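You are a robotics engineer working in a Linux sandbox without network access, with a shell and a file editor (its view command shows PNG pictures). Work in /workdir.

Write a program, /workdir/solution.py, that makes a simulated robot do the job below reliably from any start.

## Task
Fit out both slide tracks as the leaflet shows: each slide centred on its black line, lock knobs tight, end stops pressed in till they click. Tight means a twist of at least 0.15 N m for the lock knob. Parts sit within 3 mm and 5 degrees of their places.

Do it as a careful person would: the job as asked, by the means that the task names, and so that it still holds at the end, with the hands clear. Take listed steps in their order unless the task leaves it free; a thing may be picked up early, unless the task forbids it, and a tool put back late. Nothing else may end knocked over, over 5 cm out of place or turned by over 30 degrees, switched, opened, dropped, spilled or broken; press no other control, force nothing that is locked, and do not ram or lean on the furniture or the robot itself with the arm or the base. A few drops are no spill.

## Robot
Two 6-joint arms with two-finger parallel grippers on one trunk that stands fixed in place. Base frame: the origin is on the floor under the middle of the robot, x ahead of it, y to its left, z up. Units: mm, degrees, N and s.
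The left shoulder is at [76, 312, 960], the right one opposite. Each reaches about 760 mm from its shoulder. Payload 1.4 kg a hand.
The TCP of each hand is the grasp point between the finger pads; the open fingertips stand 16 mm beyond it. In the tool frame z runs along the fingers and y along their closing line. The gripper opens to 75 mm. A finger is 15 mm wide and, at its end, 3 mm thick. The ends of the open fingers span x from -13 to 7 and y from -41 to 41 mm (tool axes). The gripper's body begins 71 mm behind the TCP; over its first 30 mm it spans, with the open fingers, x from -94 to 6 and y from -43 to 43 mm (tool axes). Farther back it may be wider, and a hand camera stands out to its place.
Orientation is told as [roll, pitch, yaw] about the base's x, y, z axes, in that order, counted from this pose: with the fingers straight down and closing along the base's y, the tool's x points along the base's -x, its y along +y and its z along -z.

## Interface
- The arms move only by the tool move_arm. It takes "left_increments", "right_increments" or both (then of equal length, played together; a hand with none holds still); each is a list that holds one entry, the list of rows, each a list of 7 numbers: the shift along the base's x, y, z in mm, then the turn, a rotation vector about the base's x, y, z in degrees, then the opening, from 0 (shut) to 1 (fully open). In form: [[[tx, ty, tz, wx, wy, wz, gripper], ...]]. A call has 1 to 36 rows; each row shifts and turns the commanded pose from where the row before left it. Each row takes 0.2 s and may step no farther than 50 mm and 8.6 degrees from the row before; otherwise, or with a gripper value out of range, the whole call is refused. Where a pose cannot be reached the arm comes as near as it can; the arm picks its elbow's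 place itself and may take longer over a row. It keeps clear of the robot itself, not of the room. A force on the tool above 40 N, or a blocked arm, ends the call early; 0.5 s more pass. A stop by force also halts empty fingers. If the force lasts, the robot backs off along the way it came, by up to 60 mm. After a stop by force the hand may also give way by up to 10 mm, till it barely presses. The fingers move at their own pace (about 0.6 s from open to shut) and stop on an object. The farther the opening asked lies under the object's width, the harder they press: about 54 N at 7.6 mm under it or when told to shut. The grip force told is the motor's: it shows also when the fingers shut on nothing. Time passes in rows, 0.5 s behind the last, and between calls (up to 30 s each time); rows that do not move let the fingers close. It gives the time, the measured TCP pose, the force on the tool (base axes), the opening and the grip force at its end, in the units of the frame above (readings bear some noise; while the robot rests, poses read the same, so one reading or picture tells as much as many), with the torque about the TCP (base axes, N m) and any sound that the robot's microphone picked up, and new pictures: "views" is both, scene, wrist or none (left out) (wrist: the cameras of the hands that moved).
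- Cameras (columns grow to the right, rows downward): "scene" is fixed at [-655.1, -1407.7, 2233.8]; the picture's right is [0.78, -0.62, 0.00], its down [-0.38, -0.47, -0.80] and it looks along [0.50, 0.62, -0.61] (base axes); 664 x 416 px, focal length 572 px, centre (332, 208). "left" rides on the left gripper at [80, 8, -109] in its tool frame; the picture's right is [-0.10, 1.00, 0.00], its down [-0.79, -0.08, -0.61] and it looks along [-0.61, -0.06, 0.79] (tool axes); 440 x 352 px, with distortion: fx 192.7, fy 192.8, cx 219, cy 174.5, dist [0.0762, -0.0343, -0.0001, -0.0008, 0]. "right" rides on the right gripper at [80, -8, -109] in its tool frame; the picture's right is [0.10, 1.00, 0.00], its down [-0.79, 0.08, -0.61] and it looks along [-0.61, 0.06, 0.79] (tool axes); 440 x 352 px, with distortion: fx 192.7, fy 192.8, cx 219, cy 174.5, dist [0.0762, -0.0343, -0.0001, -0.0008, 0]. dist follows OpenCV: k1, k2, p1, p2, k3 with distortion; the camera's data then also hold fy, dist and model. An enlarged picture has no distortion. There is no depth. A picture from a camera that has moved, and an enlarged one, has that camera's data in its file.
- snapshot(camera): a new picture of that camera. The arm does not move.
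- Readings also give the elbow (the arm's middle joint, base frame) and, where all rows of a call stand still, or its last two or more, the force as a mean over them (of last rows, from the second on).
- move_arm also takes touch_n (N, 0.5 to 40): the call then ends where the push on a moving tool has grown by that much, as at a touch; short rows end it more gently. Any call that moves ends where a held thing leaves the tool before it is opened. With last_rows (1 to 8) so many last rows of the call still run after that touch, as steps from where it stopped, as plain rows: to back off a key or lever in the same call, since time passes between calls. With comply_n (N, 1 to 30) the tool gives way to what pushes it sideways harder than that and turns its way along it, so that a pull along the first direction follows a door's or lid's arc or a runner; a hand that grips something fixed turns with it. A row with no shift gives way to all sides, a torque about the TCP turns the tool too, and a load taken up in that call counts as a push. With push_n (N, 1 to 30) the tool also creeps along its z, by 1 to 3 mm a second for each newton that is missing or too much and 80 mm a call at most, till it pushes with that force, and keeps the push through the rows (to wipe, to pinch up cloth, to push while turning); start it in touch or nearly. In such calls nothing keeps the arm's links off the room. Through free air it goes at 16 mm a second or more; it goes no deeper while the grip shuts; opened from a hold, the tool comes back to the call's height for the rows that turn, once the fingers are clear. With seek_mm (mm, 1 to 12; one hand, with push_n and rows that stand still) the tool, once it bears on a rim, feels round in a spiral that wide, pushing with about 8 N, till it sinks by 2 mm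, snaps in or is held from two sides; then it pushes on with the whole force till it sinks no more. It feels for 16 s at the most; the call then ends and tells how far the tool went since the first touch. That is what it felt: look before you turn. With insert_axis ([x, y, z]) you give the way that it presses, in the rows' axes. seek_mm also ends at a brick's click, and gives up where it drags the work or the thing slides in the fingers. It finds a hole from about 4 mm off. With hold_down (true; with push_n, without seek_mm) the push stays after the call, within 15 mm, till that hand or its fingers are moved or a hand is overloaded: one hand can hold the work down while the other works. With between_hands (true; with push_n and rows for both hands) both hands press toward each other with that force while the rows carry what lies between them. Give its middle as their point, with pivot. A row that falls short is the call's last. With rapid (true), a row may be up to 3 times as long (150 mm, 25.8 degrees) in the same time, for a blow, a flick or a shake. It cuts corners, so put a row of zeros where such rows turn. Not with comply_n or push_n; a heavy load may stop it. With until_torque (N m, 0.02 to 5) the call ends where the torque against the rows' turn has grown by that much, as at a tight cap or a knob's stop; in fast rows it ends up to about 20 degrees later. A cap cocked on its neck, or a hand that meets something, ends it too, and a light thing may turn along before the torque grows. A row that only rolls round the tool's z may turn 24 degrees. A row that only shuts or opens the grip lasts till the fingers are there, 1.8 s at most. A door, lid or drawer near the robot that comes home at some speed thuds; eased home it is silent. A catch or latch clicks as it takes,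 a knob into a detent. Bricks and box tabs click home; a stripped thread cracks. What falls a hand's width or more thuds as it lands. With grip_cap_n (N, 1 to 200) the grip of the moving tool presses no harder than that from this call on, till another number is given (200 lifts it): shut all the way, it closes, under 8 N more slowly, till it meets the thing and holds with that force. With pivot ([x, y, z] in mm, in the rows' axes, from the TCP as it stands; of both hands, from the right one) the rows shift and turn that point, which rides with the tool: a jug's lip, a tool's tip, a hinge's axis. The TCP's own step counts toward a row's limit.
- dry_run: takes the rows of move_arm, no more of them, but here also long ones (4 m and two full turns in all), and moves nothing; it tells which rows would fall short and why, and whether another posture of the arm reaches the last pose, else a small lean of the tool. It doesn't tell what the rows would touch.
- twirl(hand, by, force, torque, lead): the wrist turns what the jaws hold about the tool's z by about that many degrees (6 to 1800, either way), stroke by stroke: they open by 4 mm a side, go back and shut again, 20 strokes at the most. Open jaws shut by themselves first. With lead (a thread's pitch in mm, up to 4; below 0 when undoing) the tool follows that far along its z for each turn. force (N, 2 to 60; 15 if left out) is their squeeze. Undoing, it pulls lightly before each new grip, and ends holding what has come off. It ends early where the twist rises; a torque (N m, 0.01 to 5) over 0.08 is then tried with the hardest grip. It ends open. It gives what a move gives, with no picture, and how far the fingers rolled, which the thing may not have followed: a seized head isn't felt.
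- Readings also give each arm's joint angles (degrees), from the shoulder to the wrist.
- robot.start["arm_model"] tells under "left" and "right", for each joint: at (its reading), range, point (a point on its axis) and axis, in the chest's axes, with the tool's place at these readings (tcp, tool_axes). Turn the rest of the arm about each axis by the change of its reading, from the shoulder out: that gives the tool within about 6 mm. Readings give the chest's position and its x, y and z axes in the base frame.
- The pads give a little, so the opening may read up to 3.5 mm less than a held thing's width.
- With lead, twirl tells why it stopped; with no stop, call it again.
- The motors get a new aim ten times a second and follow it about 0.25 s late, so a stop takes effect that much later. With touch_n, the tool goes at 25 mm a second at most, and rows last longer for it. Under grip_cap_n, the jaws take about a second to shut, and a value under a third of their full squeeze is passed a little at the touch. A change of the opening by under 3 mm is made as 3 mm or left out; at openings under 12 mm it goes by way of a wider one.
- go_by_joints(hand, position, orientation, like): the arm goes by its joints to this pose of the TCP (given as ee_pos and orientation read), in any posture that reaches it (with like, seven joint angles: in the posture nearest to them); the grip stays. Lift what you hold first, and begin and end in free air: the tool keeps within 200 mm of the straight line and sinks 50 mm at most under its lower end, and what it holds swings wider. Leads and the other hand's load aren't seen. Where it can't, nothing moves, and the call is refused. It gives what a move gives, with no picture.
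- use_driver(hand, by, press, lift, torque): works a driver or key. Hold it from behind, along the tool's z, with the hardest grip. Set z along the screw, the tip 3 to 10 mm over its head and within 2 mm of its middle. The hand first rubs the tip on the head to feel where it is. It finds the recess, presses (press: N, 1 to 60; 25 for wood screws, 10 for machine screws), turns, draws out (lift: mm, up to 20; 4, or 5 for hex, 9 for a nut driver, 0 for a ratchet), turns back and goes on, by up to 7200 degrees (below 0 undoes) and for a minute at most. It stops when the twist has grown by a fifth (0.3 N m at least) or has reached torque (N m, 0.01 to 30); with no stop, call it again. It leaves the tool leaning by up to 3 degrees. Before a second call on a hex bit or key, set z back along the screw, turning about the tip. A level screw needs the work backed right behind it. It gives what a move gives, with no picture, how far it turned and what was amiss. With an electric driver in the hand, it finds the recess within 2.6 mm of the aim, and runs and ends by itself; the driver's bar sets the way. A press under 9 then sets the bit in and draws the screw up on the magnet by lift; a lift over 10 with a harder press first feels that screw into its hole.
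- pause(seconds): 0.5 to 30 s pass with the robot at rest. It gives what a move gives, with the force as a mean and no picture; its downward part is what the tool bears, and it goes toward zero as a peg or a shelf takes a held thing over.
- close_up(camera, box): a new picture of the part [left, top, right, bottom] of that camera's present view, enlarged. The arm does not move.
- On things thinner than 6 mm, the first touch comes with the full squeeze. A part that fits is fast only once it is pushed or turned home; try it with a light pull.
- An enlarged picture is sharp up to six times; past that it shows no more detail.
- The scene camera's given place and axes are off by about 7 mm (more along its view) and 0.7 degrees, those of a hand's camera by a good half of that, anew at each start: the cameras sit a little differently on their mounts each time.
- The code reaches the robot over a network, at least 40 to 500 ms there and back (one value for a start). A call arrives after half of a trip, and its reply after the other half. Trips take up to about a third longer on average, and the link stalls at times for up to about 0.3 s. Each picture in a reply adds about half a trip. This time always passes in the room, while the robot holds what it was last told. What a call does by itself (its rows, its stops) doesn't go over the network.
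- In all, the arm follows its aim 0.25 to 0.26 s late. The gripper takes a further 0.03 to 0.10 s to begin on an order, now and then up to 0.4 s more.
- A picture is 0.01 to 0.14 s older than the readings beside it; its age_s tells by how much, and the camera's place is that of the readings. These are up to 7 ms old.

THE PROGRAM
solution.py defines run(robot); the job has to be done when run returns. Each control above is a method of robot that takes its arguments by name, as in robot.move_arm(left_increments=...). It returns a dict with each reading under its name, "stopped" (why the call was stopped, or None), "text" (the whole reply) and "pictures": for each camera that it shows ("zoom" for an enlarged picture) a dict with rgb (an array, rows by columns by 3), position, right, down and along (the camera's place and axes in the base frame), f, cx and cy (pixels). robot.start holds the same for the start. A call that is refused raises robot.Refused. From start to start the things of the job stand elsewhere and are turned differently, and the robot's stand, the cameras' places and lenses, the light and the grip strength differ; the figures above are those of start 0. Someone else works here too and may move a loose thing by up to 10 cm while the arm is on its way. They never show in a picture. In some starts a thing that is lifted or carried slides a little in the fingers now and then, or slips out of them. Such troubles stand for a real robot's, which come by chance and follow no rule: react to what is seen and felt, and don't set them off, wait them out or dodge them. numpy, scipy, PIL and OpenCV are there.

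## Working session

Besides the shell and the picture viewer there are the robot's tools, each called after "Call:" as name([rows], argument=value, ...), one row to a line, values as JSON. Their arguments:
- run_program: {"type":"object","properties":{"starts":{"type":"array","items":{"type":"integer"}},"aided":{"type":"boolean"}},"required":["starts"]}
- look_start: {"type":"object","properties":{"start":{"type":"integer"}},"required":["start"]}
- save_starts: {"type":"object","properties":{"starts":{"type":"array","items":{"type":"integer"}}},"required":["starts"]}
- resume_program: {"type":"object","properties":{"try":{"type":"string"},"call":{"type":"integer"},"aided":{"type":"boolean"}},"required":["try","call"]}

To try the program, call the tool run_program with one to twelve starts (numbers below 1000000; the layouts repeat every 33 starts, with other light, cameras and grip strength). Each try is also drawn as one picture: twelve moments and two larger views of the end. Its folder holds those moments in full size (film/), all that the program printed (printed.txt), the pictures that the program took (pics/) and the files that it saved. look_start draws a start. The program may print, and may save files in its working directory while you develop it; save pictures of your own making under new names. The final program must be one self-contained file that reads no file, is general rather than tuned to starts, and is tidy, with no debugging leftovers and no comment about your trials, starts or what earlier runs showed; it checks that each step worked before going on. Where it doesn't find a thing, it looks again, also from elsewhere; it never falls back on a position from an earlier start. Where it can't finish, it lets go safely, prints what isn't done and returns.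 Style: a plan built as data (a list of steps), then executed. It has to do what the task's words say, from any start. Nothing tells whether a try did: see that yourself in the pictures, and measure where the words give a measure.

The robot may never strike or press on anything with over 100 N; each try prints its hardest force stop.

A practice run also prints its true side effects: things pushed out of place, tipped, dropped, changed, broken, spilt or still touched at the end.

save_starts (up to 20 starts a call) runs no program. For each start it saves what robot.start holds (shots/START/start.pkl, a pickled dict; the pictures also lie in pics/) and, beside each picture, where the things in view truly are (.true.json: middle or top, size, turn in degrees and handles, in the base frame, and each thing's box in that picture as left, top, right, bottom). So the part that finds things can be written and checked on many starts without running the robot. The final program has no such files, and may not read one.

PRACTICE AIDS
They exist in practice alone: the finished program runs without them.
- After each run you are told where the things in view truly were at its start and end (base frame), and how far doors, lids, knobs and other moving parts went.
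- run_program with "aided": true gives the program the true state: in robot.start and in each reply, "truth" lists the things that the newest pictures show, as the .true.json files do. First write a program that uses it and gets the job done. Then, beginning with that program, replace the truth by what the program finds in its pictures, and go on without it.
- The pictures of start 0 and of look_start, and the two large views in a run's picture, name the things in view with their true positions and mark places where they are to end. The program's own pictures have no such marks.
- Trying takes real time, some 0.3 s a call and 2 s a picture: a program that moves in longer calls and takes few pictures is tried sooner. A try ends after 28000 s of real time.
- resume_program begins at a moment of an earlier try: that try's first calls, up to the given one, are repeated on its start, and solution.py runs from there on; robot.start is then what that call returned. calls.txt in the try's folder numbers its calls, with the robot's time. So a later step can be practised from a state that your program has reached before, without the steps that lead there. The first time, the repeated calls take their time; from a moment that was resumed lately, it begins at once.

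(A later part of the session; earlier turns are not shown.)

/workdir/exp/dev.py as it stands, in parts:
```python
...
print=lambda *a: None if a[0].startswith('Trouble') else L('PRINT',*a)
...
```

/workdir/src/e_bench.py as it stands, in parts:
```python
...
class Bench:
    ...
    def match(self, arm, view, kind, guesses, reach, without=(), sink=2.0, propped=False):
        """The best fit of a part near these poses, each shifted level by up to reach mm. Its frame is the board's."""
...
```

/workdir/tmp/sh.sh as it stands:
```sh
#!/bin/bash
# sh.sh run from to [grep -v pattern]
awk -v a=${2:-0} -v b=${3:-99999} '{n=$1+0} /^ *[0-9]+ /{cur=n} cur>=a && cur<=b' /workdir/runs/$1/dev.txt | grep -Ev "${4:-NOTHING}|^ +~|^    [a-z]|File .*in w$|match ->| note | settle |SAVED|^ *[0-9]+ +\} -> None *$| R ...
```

View /workdir/tmp/p.png

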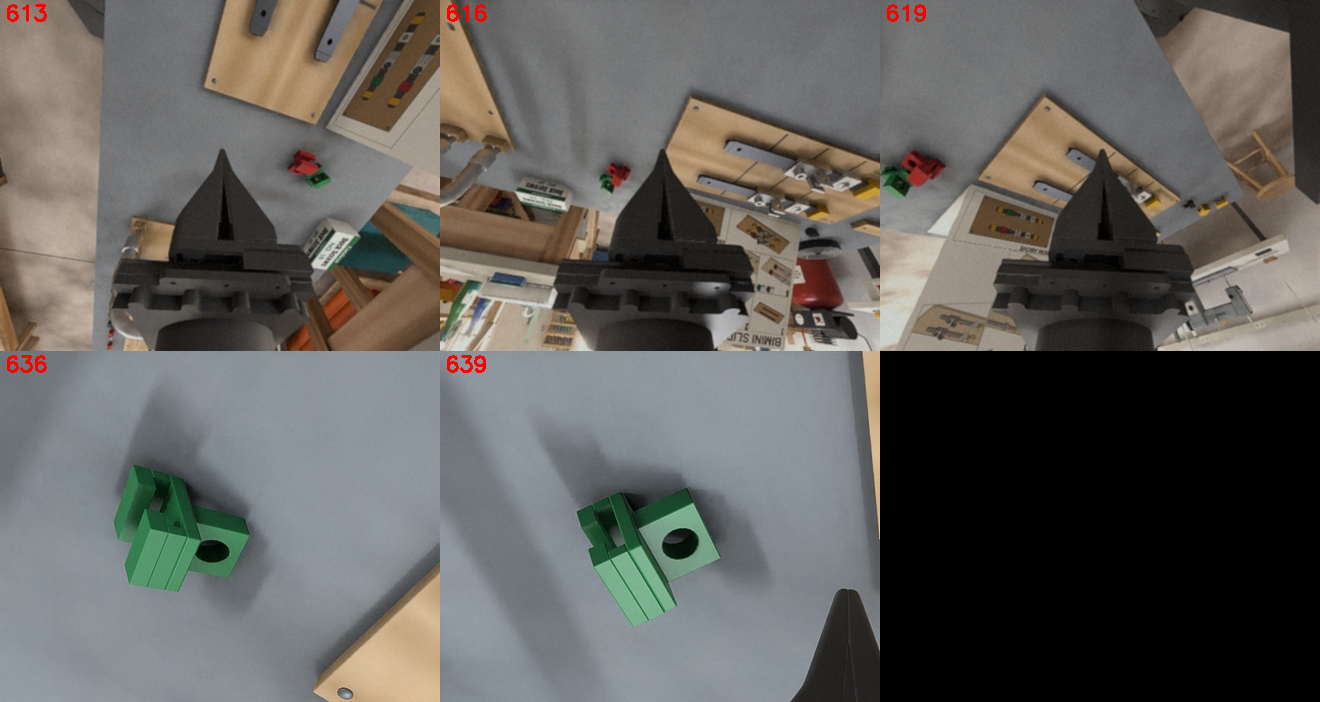

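```bash
cd /workdir && W=200 bash tmp/sh.sh 037_start42 257 268 "dr |identify.*1 *$"; echo; W=200 bash tmp/sh.sh 037_start41 288 300 "identify"; echo;  W=200 bash tmp/sh.sh 037_start46 480 494 "identify"; echo; W=200 bash tmp/sh.sh 037_start46 130 176 "identify|dr |grip"
```

```text
 257 dr r dp[0.9 -0.9 -0.1] at[21.8 -219.3 75.1] F[-4.6, -0.4, -0.2] gap33.3
 257 DROP snap slide [21 -218 75]
 258 grip 45.30 -> True gap 45.3 force 0.1 at[21.8 -218.8 74.9]
 259 grip 0 -> True gap 0.0 force 40.5 at[21.9 -218.1 75.1]
 259 TROUBLE Trouble('dropped on purpose') 
 259 recover { 
 261 identify right View [24 -192 4] 1  
 262 identify right View [-40 -248 4] 1  
 263 identify right View [-44 -156 4] 1  
 264 identify right View [-148 -156 4] 1  
 265 identify right View [-124 -56 4] 1 -> <snap slide [-209.5 27.3 4][-24.1 87.6 24.1]> last 0.27/512 TRUTH d[-2.7 171.7 4] yaw -58.0 tilt 0
 265 survey right 1 [21.9 -213.3 69.7] { 
 265 survey right 2 [21.9 -213.3 69.7] { 
 265 survey left 1 [21.9 -213.3 69.7] { 
 265 survey left 2 [21.9 -213.3 69.7] { 
 265 TROUBLE Replan('the snap slide was not where it had been') 
 265 PLAN <snap slide [-196.2 -138.8 -11.8][0 0 122.5]> right w 34 o 48 lean 23 > 23 to [48 -182 0][0 0 90] True 0.1s
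 265 pick <snap slide [-196.2 -138.8 -11.8][0 0 122.5]> Carry { 
 266 grip 48.00 -> True gap 47.7 force 0.1 at[23.6 -220.4 75.3]
 267 dr r dp[0.5 -0.7 -1.6] at[-193.9 -142.3 52] F[1.3, 0.5, -0.9] gap47.7
 268 loc right True <snap slide [-196.8 -138.8 -12.1][0 0 122.5]> last 0.81/202 TRUTH d[-0.8 -0.8 0.4] yaw -58.0 tilt 0

 289 loc right True <snap slide [-48.9 75.7 0.7][0 0 -90.1]> last 0.87/240 TRUTH d[-0.9 -0.3 1.2] yaw 90.0 tilt 0
 289 } -> True 
 289 STEP slide a hinge car onto the port track 
 289 PLAN <hinge car [-167.7 -121.4 -11.5][0 0 -148.8]> right w 34.0 o 48 lean 0 > 0 to [48 -197 0][0 0 -90] True 0.1s
 289 pick <hinge car [-167.7 -121.4 -11.5][0 0 -148.8]> Carry { 
 290 grip 48.00 -> True gap 48.2 force 0.0 at[-49.5 77.7 75.7]
 291 dr r dp[-0.8 0.3 -0.6] at[-165.9 -119.5 53.9] F[0.1, 0.2, 1.1] gap48.2
 292 loc right True <hinge car [-167.8 -122.6 -13.9][0 0 -148.8]> last 0.83/518 TRUTH d[-0.8 -1.6 -1.7] yaw -149.0 tilt 0
 293 dr r dp[0.4 0.8 -0.6] at[-164.9 -120.3 28.5] F[1.0, 0.6, 1.6] gap48.2
 294 dr r dp[0.4 0 -0.4] at[-164.8 -121 6.8] F[1.2, -0.4, 0.9] gap48.2
 295 grip 0 -> True gap 33.8 force 49.5 at[-165.1 -121 6.7]
 296 dr r dp[0.4 0 -1.9] at[-164.7 -121 49.8] F[0.2, -1.4, -3.8] gap33.8
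 297 see_load right otherwise=() -> True [3.4 0 20.5][179.9 0.5 0] -> [-167.5 -123 29][-0.1 0 -148.9] last 0.77/464 TRUTH d[-1.5 -1 0.2] yaw -149.0 tilt 0
 297 put_down right [48 -197 0][0 0 -90] tolerance=1.20 { 
 298 >> {'stopped': 'stopped in row 9 (right hand): the held thing left the tool; the commanded pose is now the measured one'}
 299 drive -> False r dp[-21 12.5 3.9] at[26.9 -181.1 54.4] F[-1.3, 0.3, -0.9] gap0.0
 299 TROUBLE Trouble('the right arm was stopped on its way: stopped in row 9 (right hand): the held thing left the tool; th 
 299 recover { 

 483 survey right 2 [-16.7 -215.8 75.4] { 
 483 survey left 1 [-16.7 -215.8 75.4] { 
 483 survey left 2 [-16.7 -215.8 75.4] { 
 483 TROUBLE Replan('the hinge car was not where it had been') 
 483 PLAN <hinge car [-74.8 -398.9 -11.7][0 0 165]> right w 34.0 o 48 lean 8 > 8 to [48 -197 0][0 0 -90] True 0.2s
 483 pick <hinge car [-74.8 -398.9 -11.7][0 0 165]> Carry { 
 484 grip 48.00 -> True gap 47.7 force 0.0 at[-15.5 -361.3 170]
 485 dr r dp[-0.6 1.5 -0.4] at[-73.7 -397.8 53.8] F[0.2, 0.0, 1.6] gap47.7
 486 loc right True <hinge car [-74.9 -399.8 -11.8][0 0 165.4]> last 0.83/517
 487 dr r dp[-1.3 -0.8 -0.6] at[-74.4 -401.1 30.6] F[0.1, -0.2, 1.9] gap47.7
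 488 dr r dp[-0.5 1 0] at[-73.6 -399.3 9.1] F[1.3, 0.1, 1.2] gap47.7
 489 grip 0 -> True gap 33.8 force 59.7 at[-73.5 -399.4 9.1]
 490 dr r dp[-3.4 0.4 -2.3] at[-76.9 -399 51.8] F[-1.3, -0.4, -4.4] gap33.8
 491 see_load right otherwise=() -> True [4.3 0.1 20.4][-179.5 0 10.9] -> [-79.2 -398.5 30.9][1.2 -0.1 165.5] last 0.77/488
 491 put_down right [48 -197 0][0 0 -90] tolerance=1.20 { 
 492 >> {'stopped': 'stopped in row 21 (right hand): the held thing left the tool; the commanded pose is now the measured one'}
 493 drive -> False r dp[-0.4 0.9 1.5] at[47.7 -194.3 52.3] F[0.6, 0.1, -0.5] gap18.8
 493 TROUBLE Trouble('the right arm was stopped on its way: stopped in row 21 (right hand): the held thing left the tool; t 
 493 recover { 
 494 dr r dp[-2.2 -1.4 -5.4] at[45.5 -195.7 91.9] F[-1.2, 0.2, -3.5] gap18.8
 494 set_aside right { 
 494 put_down right [0 -310 -12][0 0 80] { 

 130 survey left 2 [-4.3 213 83] { 
 130 survey right 1 [-4.3 213 83] { 
 130 survey right 2 [-4.3 213 83] { 
 130 TROUBLE Replan('the end stop was not where it had been') 
 130 PLAN <end stop [-147 246.2 5.3][79.3 50.6 50.6]> left w 24 o 38 lean 30 > 60 to [48 128 7.4][0 0 90] True 1.2s
 130 pick <end stop [-147 246.2 5.3][79.3 50.6 50.6]> Carry { 
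 132 dr l dp[-1 -0.1 0.1] at[-124.9 235.3 58.2] F[0.5, 0.5, 1.5] gap38.0
 133 loc left True <end stop [-148.8 244.8 5.8][79.4 50.5 50.5]> last 0.69/127 TRUTH d[-2.3 -1.1 0.8] yaw -115.0 tilt 90
 134 dr l dp[-0.5 0.3 0.5] at[-126.2 234.2 36.1] F[0.2, 0.6, 0.1] gap38.0
 135 dr l dp[-0.3 0.2 -0.4] at[-126 234.2 13.1] F[0.8, 0.5, 1.3] gap38.0
 137 dr l dp[1 0.4 -0.9] at[-125.4 234.7 56.8] F[0.6, 0.1, -1.5] gap23.0
 138 see_load left otherwise=() -> True [19.5 0 16.5][-88.6 -88.6 54.2] -> [-148.3 245.1 52.4][81.8 52.4 49.5] last 0.92/114 TRUTH d[-2.8 0.2 3.8] yaw -115.0 tilt 90
 139 dr l dp[-1.2 1.1 -2.5] at[40.9 129 59.7] F[0.3, 0.2, 1.6] gap23.0
 141 see_load left View -> True [19.2 0.1 17.2][-88.3 -88.4 54.4] -> [49.6 131.2 34.5][0.9 0.7 90.1] last 0.89/114 TRUTH d[1.8 0.2 -0.9] yaw -90.0 tilt 2
 141 TROUBLE Trouble('the end stop has slid in the fingers') 
 141 recover { 
 142 dr l dp[0.2 0 -0.1] at[43.5 130.9 104.4] F[1.9, -0.6, -2.5] gap23.0
 142 set_aside left { 
 142 put_down left [24 179.1 17][20.5 -116.4 -116.4] { 
 143 dr l dp[-0.4 0.3 -0.6] at[15.2 202.9 53.2] F[-0.1, -1.0, 1.1] gap23.0
 145 see_load left View -> True [19.6 0 16.4][-88.5 -88.4 54.6] -> [23.5 179.4 46.4][20.1 -116.1 -117.5] last 0.98/114 TRUTH d[0.7 -0.7 0.5] yaw 19.0 tilt 86
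 146 dr l dp[-0.4 1 -0.4] at[15.1 203.5 27.5] F[0.5, -0.5, 0.5] gap23.0
 147 dr l dp[-1.8 -0.1 1.6] at[13.7 202.4 23.5] F[-1.3, -0.2, 4.0] gap23.0
 149 dr l dp[0.1 0.1 0.5] at[15.1 202.7 67.3] F[2.6, 0.1, -1.9] gap37.0
 151 loc left True <end stop [22.9 182.4 17.4][19.8 -116.9 -116.9]> last 0.93/119 TRUTH d[0.1 0.3 0.4] yaw 19.0 tilt 90
 151 PLAN <end stop [22.9 182.4 17.4][19.8 -116.9 -116.9]> left w 24 o 56 lean 38 > 53 to [48 128 7.4][0 0 90] True 0.1s
 151 pick <end stop [22.9 182.4 17.4][19.8 -116.9 -116.9]> Carry { 
 153 dr l dp[0 0.3 -1.1] at[14.7 206.1 70.8] F[0.7, -1.0, 2.5] gap56.0
 154 loc left True <end stop [22.6 183 17][19.9 -116.8 -116.8]> last 0.67/109 TRUTH d[-0.2 0.9 0] yaw 19.0 tilt 90
 155 dr l dp[0 -0.9 -0.3] at[14.4 205.5 48.3] F[-0.2, -0.6, 2.2] gap56.0
 156 dr l dp[-0.9 1.3 -0.4] at[13.4 207.6 26.2] F[-1.1, -0.9, 1.4] gap56.0
 157 dr l dp[1.1 -0.8 0.4] at[15.5 205.6 27] F[1.0, 1.4, 1.1] gap56.0
 159 dr l dp[-0.7 0.1 -0.1] at[14.6 205.3 72] F[0.8, -1.1, -2.0] gap23.1
 160 see_load left otherwise=() -> True [15.1 0.7 22.7][-96.5 -94.9 49.4] -> [23.4 182.3 63.2][17.7 -118.1 -115.9] last 0.92/114 TRUTH d[-0.2 0.3 2.1] yaw 19.0 tilt 90
 161 >> {'stopped': 'stopped in row 29 (left hand): the held thing left the tool; the commanded pose is now the measured one'}
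 162 drive -> False l dp[-0.6 1.1 -1.1] at[38.2 129.1 61.9] F[-0.8, 0.6, -0.5] gap0.0
 162 TROUBLE Trouble('the left arm was stopped on its way: stopped in row 29 (left hand): the held thing left the tool; the 
 162 recover { 
 164 survey left 1 [47.3 129.1 47.9] { 
 164 survey left 2 [47.3 129.1 47.9] { 
 164 survey right 1 [47.3 129.1 47.9] { 
 164 survey right 2 [47.3 129.1 47.9] { 
 164 TROUBLE Replan('the end stop was not where it had been') 
 164 PLAN <end stop [10.7 120.3 22.8][75.6 163.4 0]> left w 34 o 75 lean 53 > 37 to [-100 421.6 0][69.3 -69.3 69.3] False 1.6s
 164 pick <end stop [10.7 120.3 22.8][75.6 163.4 0]> Carry { 
 166 dr l dp[0.6 -0.5 1.2] at[3.4 124.7 61.4] F[1.6, -1.1, -1.0] gap75.0
 167 loc left True <end stop [11.3 121.4 23.3][75.4 163.4 0]> last 0.76/226 TRUTH d[1.3 1.4 0.7] yaw -50.0 tilt 180
 168 dr l dp[-1.6 1.1 -2.2] at[1.7 127.4 35.5] F[0.1, -0.6, 2.1] gap75.0
 169 dr l dp[-1.4 -0.8 -0.4] at[1.9 125.5 15.2] F[-2.3, 0.4, 4.3] gap75.0
 170 dr l dp[-0.4 0.8 -0.3] at[2.9 127.1 15.3] F[-1.9, -0.7, 2.6] gap75.0
 172 dr l dp[-0.2 0.3 -1] at[3.7 127 59.4] F[-0.3, -1.0, -2.4] gap39.6
 173 see_load left otherwise=([-11.8 -1 2.7][11 51.7 22.3],[-11.9 -0.5 2.8][5.5 52.3 11.1]) -> True [-13 -0.2 4.2][10.7 51.8 21.1] -> [13 122.7 67][73.4 164.1 -0.3] last 0.39/133 TRUTH d[3.1 0.7 0.4] 
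 173 put_down left [-100 421.6 0][69.3 -69.3 69.3] { 
 174 dr l dp[7.8 6.8 -12.8] at[-88.1 420.6 27.7] F[-3.6, -2.7, -0.1] gap39.6
 175 see_load left None -> True [-12.4 -0.2 3.5][10.5 51.7 21.1] -> [-90.1 430.1 18.4][70 -73.7 69.9] last 0.75/154 TRUTH d[-1.1 -0.5 2.8] yaw 36.0 tilt 93
 175 TROUBLE Trouble('the end stop has slid in the fingers') 
 175 recover { 
 176 dr l dp[0.5 1 -2.5] at[-86.3 422.8 70.2] F[3.8, 2.3, -0.5] gap39.6
 176 set_aside left { 
 176 put_down left [-100 410 11.2][90 155.9 0] { 
```

```bash
cd /workdir && W=200 bash tmp/sh.sh 037_start46 494 503 "identify"; python - <<'E'
import re,glob
for d in sorted(glob.glob('/workdir/runs/03[57]_start*')):
    ms=[]; o=[]
    for l in open(d+'/dev.txt'):
        m=re.search(r'match -> Fit\(([\d.]+),(\d+),.*\) (.*)',l)
        if m: ms.append(m.groups())
        m=re.match(r' *(\d+) +identify .*\] (\d|True|False) -> (<(.*?) \[|None)(.*TRUTH d\[(.*?)\])?',l)
        if m:
            if m.group(4):
                f=[x for x in ms if x[2]==m.group(4)][-1]
                e=max(abs(float(x)) for x in m.group(6).split()) if m.group(6) else -1
                if m.group(2) in('1','2','True') or e>12: o.append(f"{m.group(4)[:3]} {f[0]}/{f[1]}"+(f' BAD{e:.0f}@{m.group(1)}' if e>12 else ' ?' if e<0 else ''))
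            ms=[]
    print(d[-10:],'; '.join(o))
E
W=200 bash tmp/sh.sh 037_start35 800 812 "identify" | tail -8; W=200 bash tmp/sh.sh 037_start49 650 680 "identify|dr |grip|survey"
```

```text
 494 dr r dp[-2.2 -1.4 -5.4] at[45.5 -195.7 91.9] F[-1.2, 0.2, -3.5] gap18.8
 494 set_aside right { 
 494 put_down right [0 -310 -12][0 0 80] { 
 495 dr r dp[-10.9 0.1 14.8] at[-11.3 -311.7 53.6] F[-1.0, 0.2, 8.3] gap18.8
 496 see_load right None -> False [4.3 0.1 20.4][-179.5 0 10.9] -> [-11.5 -310.4 33.2][1.1 1.4 80.9] last 0.34/361
 497 dr r dp[-10.6 -1.7 34.8] at[-11 -313.4 48.6] F[-4.0, -3.3, 19.5] gap18.9
 498 dr r dp[-11.6 -6.4 29.8] at[-12 -318.2 43.6] F[-3.5, -3.5, 17.9] gap19.0
 499 dr r dp[-11 -7.9 26.1] at[-11.4 -319.6 39.9] F[-3.3, -4.2, 17.7] gap18.9
 500 dr r dp[-10.9 -7.8 26.1] at[-11.3 -319.6 39.9] F[-3.0, -3.6, 19.0] gap18.9
 501 dr r dp[-10.7 -7.9 31.7] at[-11.1 -319.7 39.5] F[-3.6, -3.3, 20.3] gap18.9
 502 grip 32.90 -> True gap 33.0 force 0.7 at[-0.2 -315.9 21.2]
 503 dr r dp[-0.8 -1.1 -1.2] at[-1 -317 65.1] F[-1.1, -0.9, -1.1] gap32.9
035_start0 sna 0.82/267
035_start1 
35_start17 
35_start18 
35_start19 
35_start37 
35_start38 hin 0.92/356
35_start40 
35_start43 sna 0.82/204
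35_start45 
35_start47 
035_start9 
37_start33 end 0.77/174; sna 0.87/236; hin 0.81/574; red 0.88/275; gre 0.86/311
37_start34 end 0.80/226; sna 0.76/306; red 0.94/240; gre 0.91/297; loc 0.74/115
37_start35 end 0.67/180; end 0.79/225; end 0.84/160; hin 0.68/204 BAD319@423; hin 0.82/448; red 0.88/356; gre 0.89/313; loc 0.76/142 ?
37_start36 end 0.82/226; end 0.71/180; sna 0.82/311; loc 0.78/121
37_start39 end 0.82/216; end 0.79/227; sna 0.84/305; hin 0.71/501; red 0.89/320; gre 0.88/380; loc 0.71/129; loc 0.72/105; loc 0.71/103
37_start41 sna 0.89/305; hin 0.82/521; hin 0.85/427; hin 0.87/553; hin 0.79/463; hin 0.77/537; red 0.64/308; gre 0.86/309; loc 0.79/142; loc 0.77/132
37_start42 end 0.75/194; end 0.83/212; sna 0.73/140 BAD172@265; sna 0.77/342; red 0.90/320; loc 0.75/118
37_start44 end 0.80/207; sna 0.73/158; hin 0.77/515
37_start46 end 0.75/178; end 0.73/198; end 0.83/220; sna 0.86/326 ?; hin 0.81/99 ?
37_start48 end 0.76/219; end 0.79/220; sna 0.89/309; hin 0.80/512
37_start49 end 0.88/180; sna 0.80/319; red 0.88/329; gre 0.90/306; loc 0.82/140
37_start50 end 0.82/138; sna 0.81/302; hin 0.73/527; red 0.91/353; gre 0.90/333; gre 0.89/347; loc 0.83/114
 809 see_load left otherwise=([16.3 0 25.3][-11.8 43.9 -28.4],[16.3 0 25.3][-41 31.4 -98.9]) -> True [15.1 0.1 25.2][-12.2 44.3 -28.4] -> [118.2 8.1 31.3][0.3 -179.2 -0.9] last 0.76/116 TRUTH d[-0.6 -
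 809 put_down left [-53 197.8 12.2][46.7 80.9 -46.7] { 
 809 TROUBLE Trouble('the left arm has no free way') 
 809 recover { 
 810 dr l dp[-1.6 0.7 -5.2] at[110.7 12.2 99.7] F[-0.1, 0.5, -1.6] gap10.3
 810 set_aside left { 
 810 put_down left [0 10 6.9][90 155.9 0] { 
 811 dr l dp[1.4 0.4 0.7] at[1.5 17.7 66.1] F[0.2, -0.2, 1.3] gap10.3
 650 TROUBLE Replan('the lock knob was not where it had been') 
 650 insert <lock knob [10.5 254.3 -4.5][0 180 0]> <hinge car [49.3 -0.4 -0.9][0 0 -89.9]> { 
 650 PLAN <lock knob [10.5 254.3 -4.5][0 180 0]> left w 12.0 o 26 lean 53 > 37 to [-113 302.2 0.2][-46.7 80.9 46.7] False 1.0s
 650 pick <lock knob [10.5 254.3 -4.5][0 180 0]> Carry { 
 652 dr l dp[-1.2 0.8 0.7] at[4.2 250 69.7] F[-3.0, 2.7, 1.0] gap26.0
 653 loc left True <lock knob [8.3 252.1 -4.5][0 180 0]> last 0.82/138 TRUTH d[-2.7 -0.9 0.6] yaw 39.0 tilt 180
 654 dr l dp[1.1 -2 2.7] at[4.4 245 48.7] F[0.5, 0.0, 0.4] gap26.0
 655 dr l dp[-1.1 2 -1.1] at[2.1 249 22.9] F[-0.1, 0.4, 0.5] gap26.0
 656 dr l dp[1 -1.6 0.7] at[4.3 245.4 24.7] F[-0.5, 0.9, -0.1] gap26.0
 657 dr l dp[0.8 0.9 0] at[4.1 247.9 24] F[-1.0, 1.3, 0.4] gap26.0
 659 dr l dp[-1.2 1 -3.7] at[2.3 249.7 65.2] F[-0.4, 0.4, -1.9] gap10.9
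 660 see_load left otherwise=([18.2 0 23][20.6 49.7 41.7],[18.2 0 23][51 34.1 103.4]) -> True [17.2 0.3 24.4][20.1 49.9 41.7] -> [8.5 255.9 36.5][0.6 -179.5 -0.7] last 0.88/109 TRUTH d[-1.4 1.8 0.5] y
 660 put_down left [-113 302.2 0.2][-46.7 80.9 46.7] { 
 660 TROUBLE Trouble('a place is out of reach') 
 660 recover { 
 661 dr l dp[0.1 0.6 -1.6] at[2.6 250 108.4] F[-1.7, 2.4, -0.6] gap10.9
 661 set_aside left { 
 661 put_down left [20 270 -5.1][155.9 90 0] { 
 662 dr l dp[1.6 0.3 0.6] at[19.3 278.8 54] F[-0.5, -0.8, 0.8] gap10.9
 663 see_load left None -> True [17.1 0.1 24.8][20.4 50.2 41.6] -> [20.9 271.8 25.2][-155 -89.8 -0.6] last 0.86/109 TRUTH d[-1.1 1.5 0.3] yaw -81.0 tilt 179
 664 dr l dp[1.3 1.3 1] at[18.9 280.4 29.4] F[0.7, -0.7, 1.1] gap10.9
 665 dr l dp[3 -0.5 2.1] at[20.7 278.6 24.6] F[-0.5, -0.1, 1.1] gap10.9
 667 dr l dp[0.2 0.3 -0.6] at[20.6 279 68.2] F[1.2, 0.5, -1.6] gap25.0
 668 loc left True <lock knob [22.8 271.2 -3.9][0 180 0]> last 0.81/140 TRUTH d[-1.2 0.2 1.1] yaw -81.0 tilt 180
 668 insert <lock knob [22.8 271.2 -3.9][0 180 0]> <hinge car [49.3 -0.4 -0.9][0 0 -89.9]> { 
 668 PLAN <lock knob [22.8 271.2 -3.9][0 180 0]> left w 25.6 o 58 lean 53 > 37 to [-113 302.2 0.2][-46.7 80.9 46.7] False 1.6s
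 668 pick <lock knob [22.8 271.2 -3.9][0 180 0]> Carry { 
 670 dr l dp[0 -0.6 -0.2] at[14.6 275.4 48.1] F[2.8, 0.0, -1.2] gap58.0
 671 loc left True <lock knob [22.6 270.3 -4.1][0 180 0]> last 0.81/135 TRUTH d[-1.4 -0.7 0.9] yaw -81.0 tilt 180
 672 dr l dp[0.9 -0.6 0.4] at[15.2 274.4 25.6] F[-1.5, 1.7, 1.0] gap58.0
 673 dr l dp[0.2 1.3 0.3] at[14.5 276.4 3.5] F[-2.5, 0.2, 1.3] gap58.0
 674 dr l dp[-0.3 -0.2 0.3] at[14 274.8 3.5] F[-0.3, 1.0, 1.8] gap58.0
 676 dr l dp[-0.8 0.8 -2.4] at[13.6 275.6 46.3] F[-0.3, 0.4, -2.1] gap24.8
 677 see_load left otherwise=([0 0 12][-13.7 51.3 -27.9],[1.1 2.3 10.6][-47.7 36.6 -96.7]) -> True [0.6 -0.1 12.9][-13.6 51.7 -27.8] -> [21 271 37.9][0 -179.5 0] last 0.52/100 TRUTH d[-1.9 -1 0.9] yaw
 677 put_down left [-113 302.2 0.2][-46.7 80.9 46.7] { 
 677 TROUBLE Trouble('the left arm has no free way') 
 677 recover { 
 678 dr l dp[0.2 0 -2.2] at[12.6 276 89] F[-0.4, -0.4, -2.7] gap24.8
 678 set_aside left { 
 678 put_down left [20 270 -5.1][90 155.9 0] { 
 679 dr l dp[-0.4 1.6 -0.8] at[19.6 281.5 32.3] F[-4.5, -1.9, 0.7] gap24.8
 680 see_load left None -> True [0.7 0 12.8][-13.7 51.9 -27.8] -> [18.9 273.5 23.8][-89.5 -156 -1] last 0.87/98 TRUTH d[-1.1 1.4 0.8] yaw -141.0 tilt 179
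```

```bash
cd /workdir && python tmp/replay.py 037_start42 3 1 260 264 265; cp tmp/p.png tmp/a.png; grep -E "identify.*hinge car" runs/037_start46/dev.txt | cut -c1-120 | tail -2; python tmp/replay.py 037_start46 3 1 496 505 506; cp tmp/p.png tmp/b.png; python -c "
import cv2,numpy as np
a,b=cv2.imread('tmp/a.png'),cv2.imread('tmp/b.png'); cv2.imwrite('tmp/p.png',np.vstack([a,b]))"; grep -E "identify|match|locate|survey" runs/037_start46/dev.txt | awk '$1>503 && $1<577' | grep -v "match.*snap" | cut -c1-120 | head -24
```

```text
  30   identify right View [ -96. -392.    4.] 0 -> <hinge car [ -74.8 -398.9  -11.7][ -0.  -0. 165.]>  last 0.45/118 TR
 483     identify right View [ 192. -436.    4.] 1 -> <hinge car [ 238.  -436.1    5. ][66.8 73.  73. ]>  last 0.32/294
 504      match -> Fit(0.00,0,[ -10.6 -317.9   18.6][ 0.  -0.  80.3]) hinge car
 504      match -> Fit(0.88,314,[  -2.6 -288.6  -13. ][-0.6 -0.3 83.2]) hinge car
 504     locate right <hinge car [ -10.6 -317.9   18.6][ 0.  -0.  80.3]> None -> True <hinge car [  -2.8 -288.5  -13. ][
 507    match -> Fit(0.84,509,[  -2.7 -287.2  -13.1][-0.1  0.3 83.1]) hinge car
 507   locate right <hinge car [  -2.8 -288.5  -13. ][-0.   0.  83.2]> -> True <hinge car [  -2.6 -287.1  -13.1][-0.   0
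 526    match -> Fit(0.81,498,[  46.1 -196.2   -1.6][  0.2   0.2 -89.9]) hinge car
 526   locate right <hinge car [  47.5 -197.2   -0.9][ -0.  -0. -90.]> View -> True <hinge car [  46.1 -196.3   -1.6][  
 530    match -> Fit(0.75,442,[  46.4 -197.    -0.3][  0.   -0.2 -90.2]) hinge car
 530   locate right <hinge car [  46.1 -196.3   -1.6][  0.   -0.  -89.9]> View sink=2.00 -> True <hinge car [  46.4 -197
 540    match -> Fit(0.81,398,[ 49.1 -85.   -0.6][  0.1  -0.  -89.9]) hinge car
 540   locate right <hinge car [ 48.  -77.6   0. ][  0.   0. -90.]> View sink=2.00 -> True <hinge car [ 49.1 -85.   -0.6
 543    match -> Fit(0.81,419,[ 49.2 -84.9  -0.8][  0.    0.2 -89.5]) hinge car
 543   locate right <hinge car [ 49.1 -85.   -0.6][  0.    0.  -89.9]> View sink=2.00 -> True <hinge car [ 49.3 -85.   -
 550    match -> Fit(0.85,397,[ 49.4 -82.1  -0.9][  0.1  -0.  -89.7]) hinge car
 550   locate right <hinge car [ 48.  -75.8   0. ][  0.   0. -90.]> View sink=2.00 -> True <hinge car [ 49.4 -82.1  -0.9
 554    match -> Fit(0.82,387,[ 49.5 -82.1  -0.5][  0.   -0.2 -89.9]) hinge car
 554   locate right <hinge car [ 49.4 -82.1  -0.9][  0.   -0.  -89.7]> View sink=2.00 -> True <hinge car [ 49.4 -82.   -
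 560    match -> Fit(0.77,372,[ 48.7 -10.1  -0.5][  0.2   0.1 -91.3]) hinge car
 560   locate right <hinge car [48. -9.  0.][  0.   0. -90.]> View -> True <hinge car [ 48.6 -10.2  -0.5][ -0.    0.  -9
 563    match -> Fit(0.76,369,[48.6  2.3 -0.5][  0.3   0.  -90.9]) hinge car
 563   locate right <hinge car [48.   3.3  0. ][  0.   0. -90.]> View -> True <hinge car [48.6  2.3 -0.5][  0.   -0.  -9
 566    match -> Fit(0.79,375,[49.5  2.7 -0.7][  0.2   0.2 -90. ]) hinge car
 566   locate right <hinge car [48.   0.8  0. ][  0.   0. -90.]> View -> True <hinge car [49.5  2.6 -0.7][  0.   0. -90.
 569    match -> Fit(0.78,376,[48.9  1.5 -0.6][  0.4   0.1 -89.6]) hinge car
```

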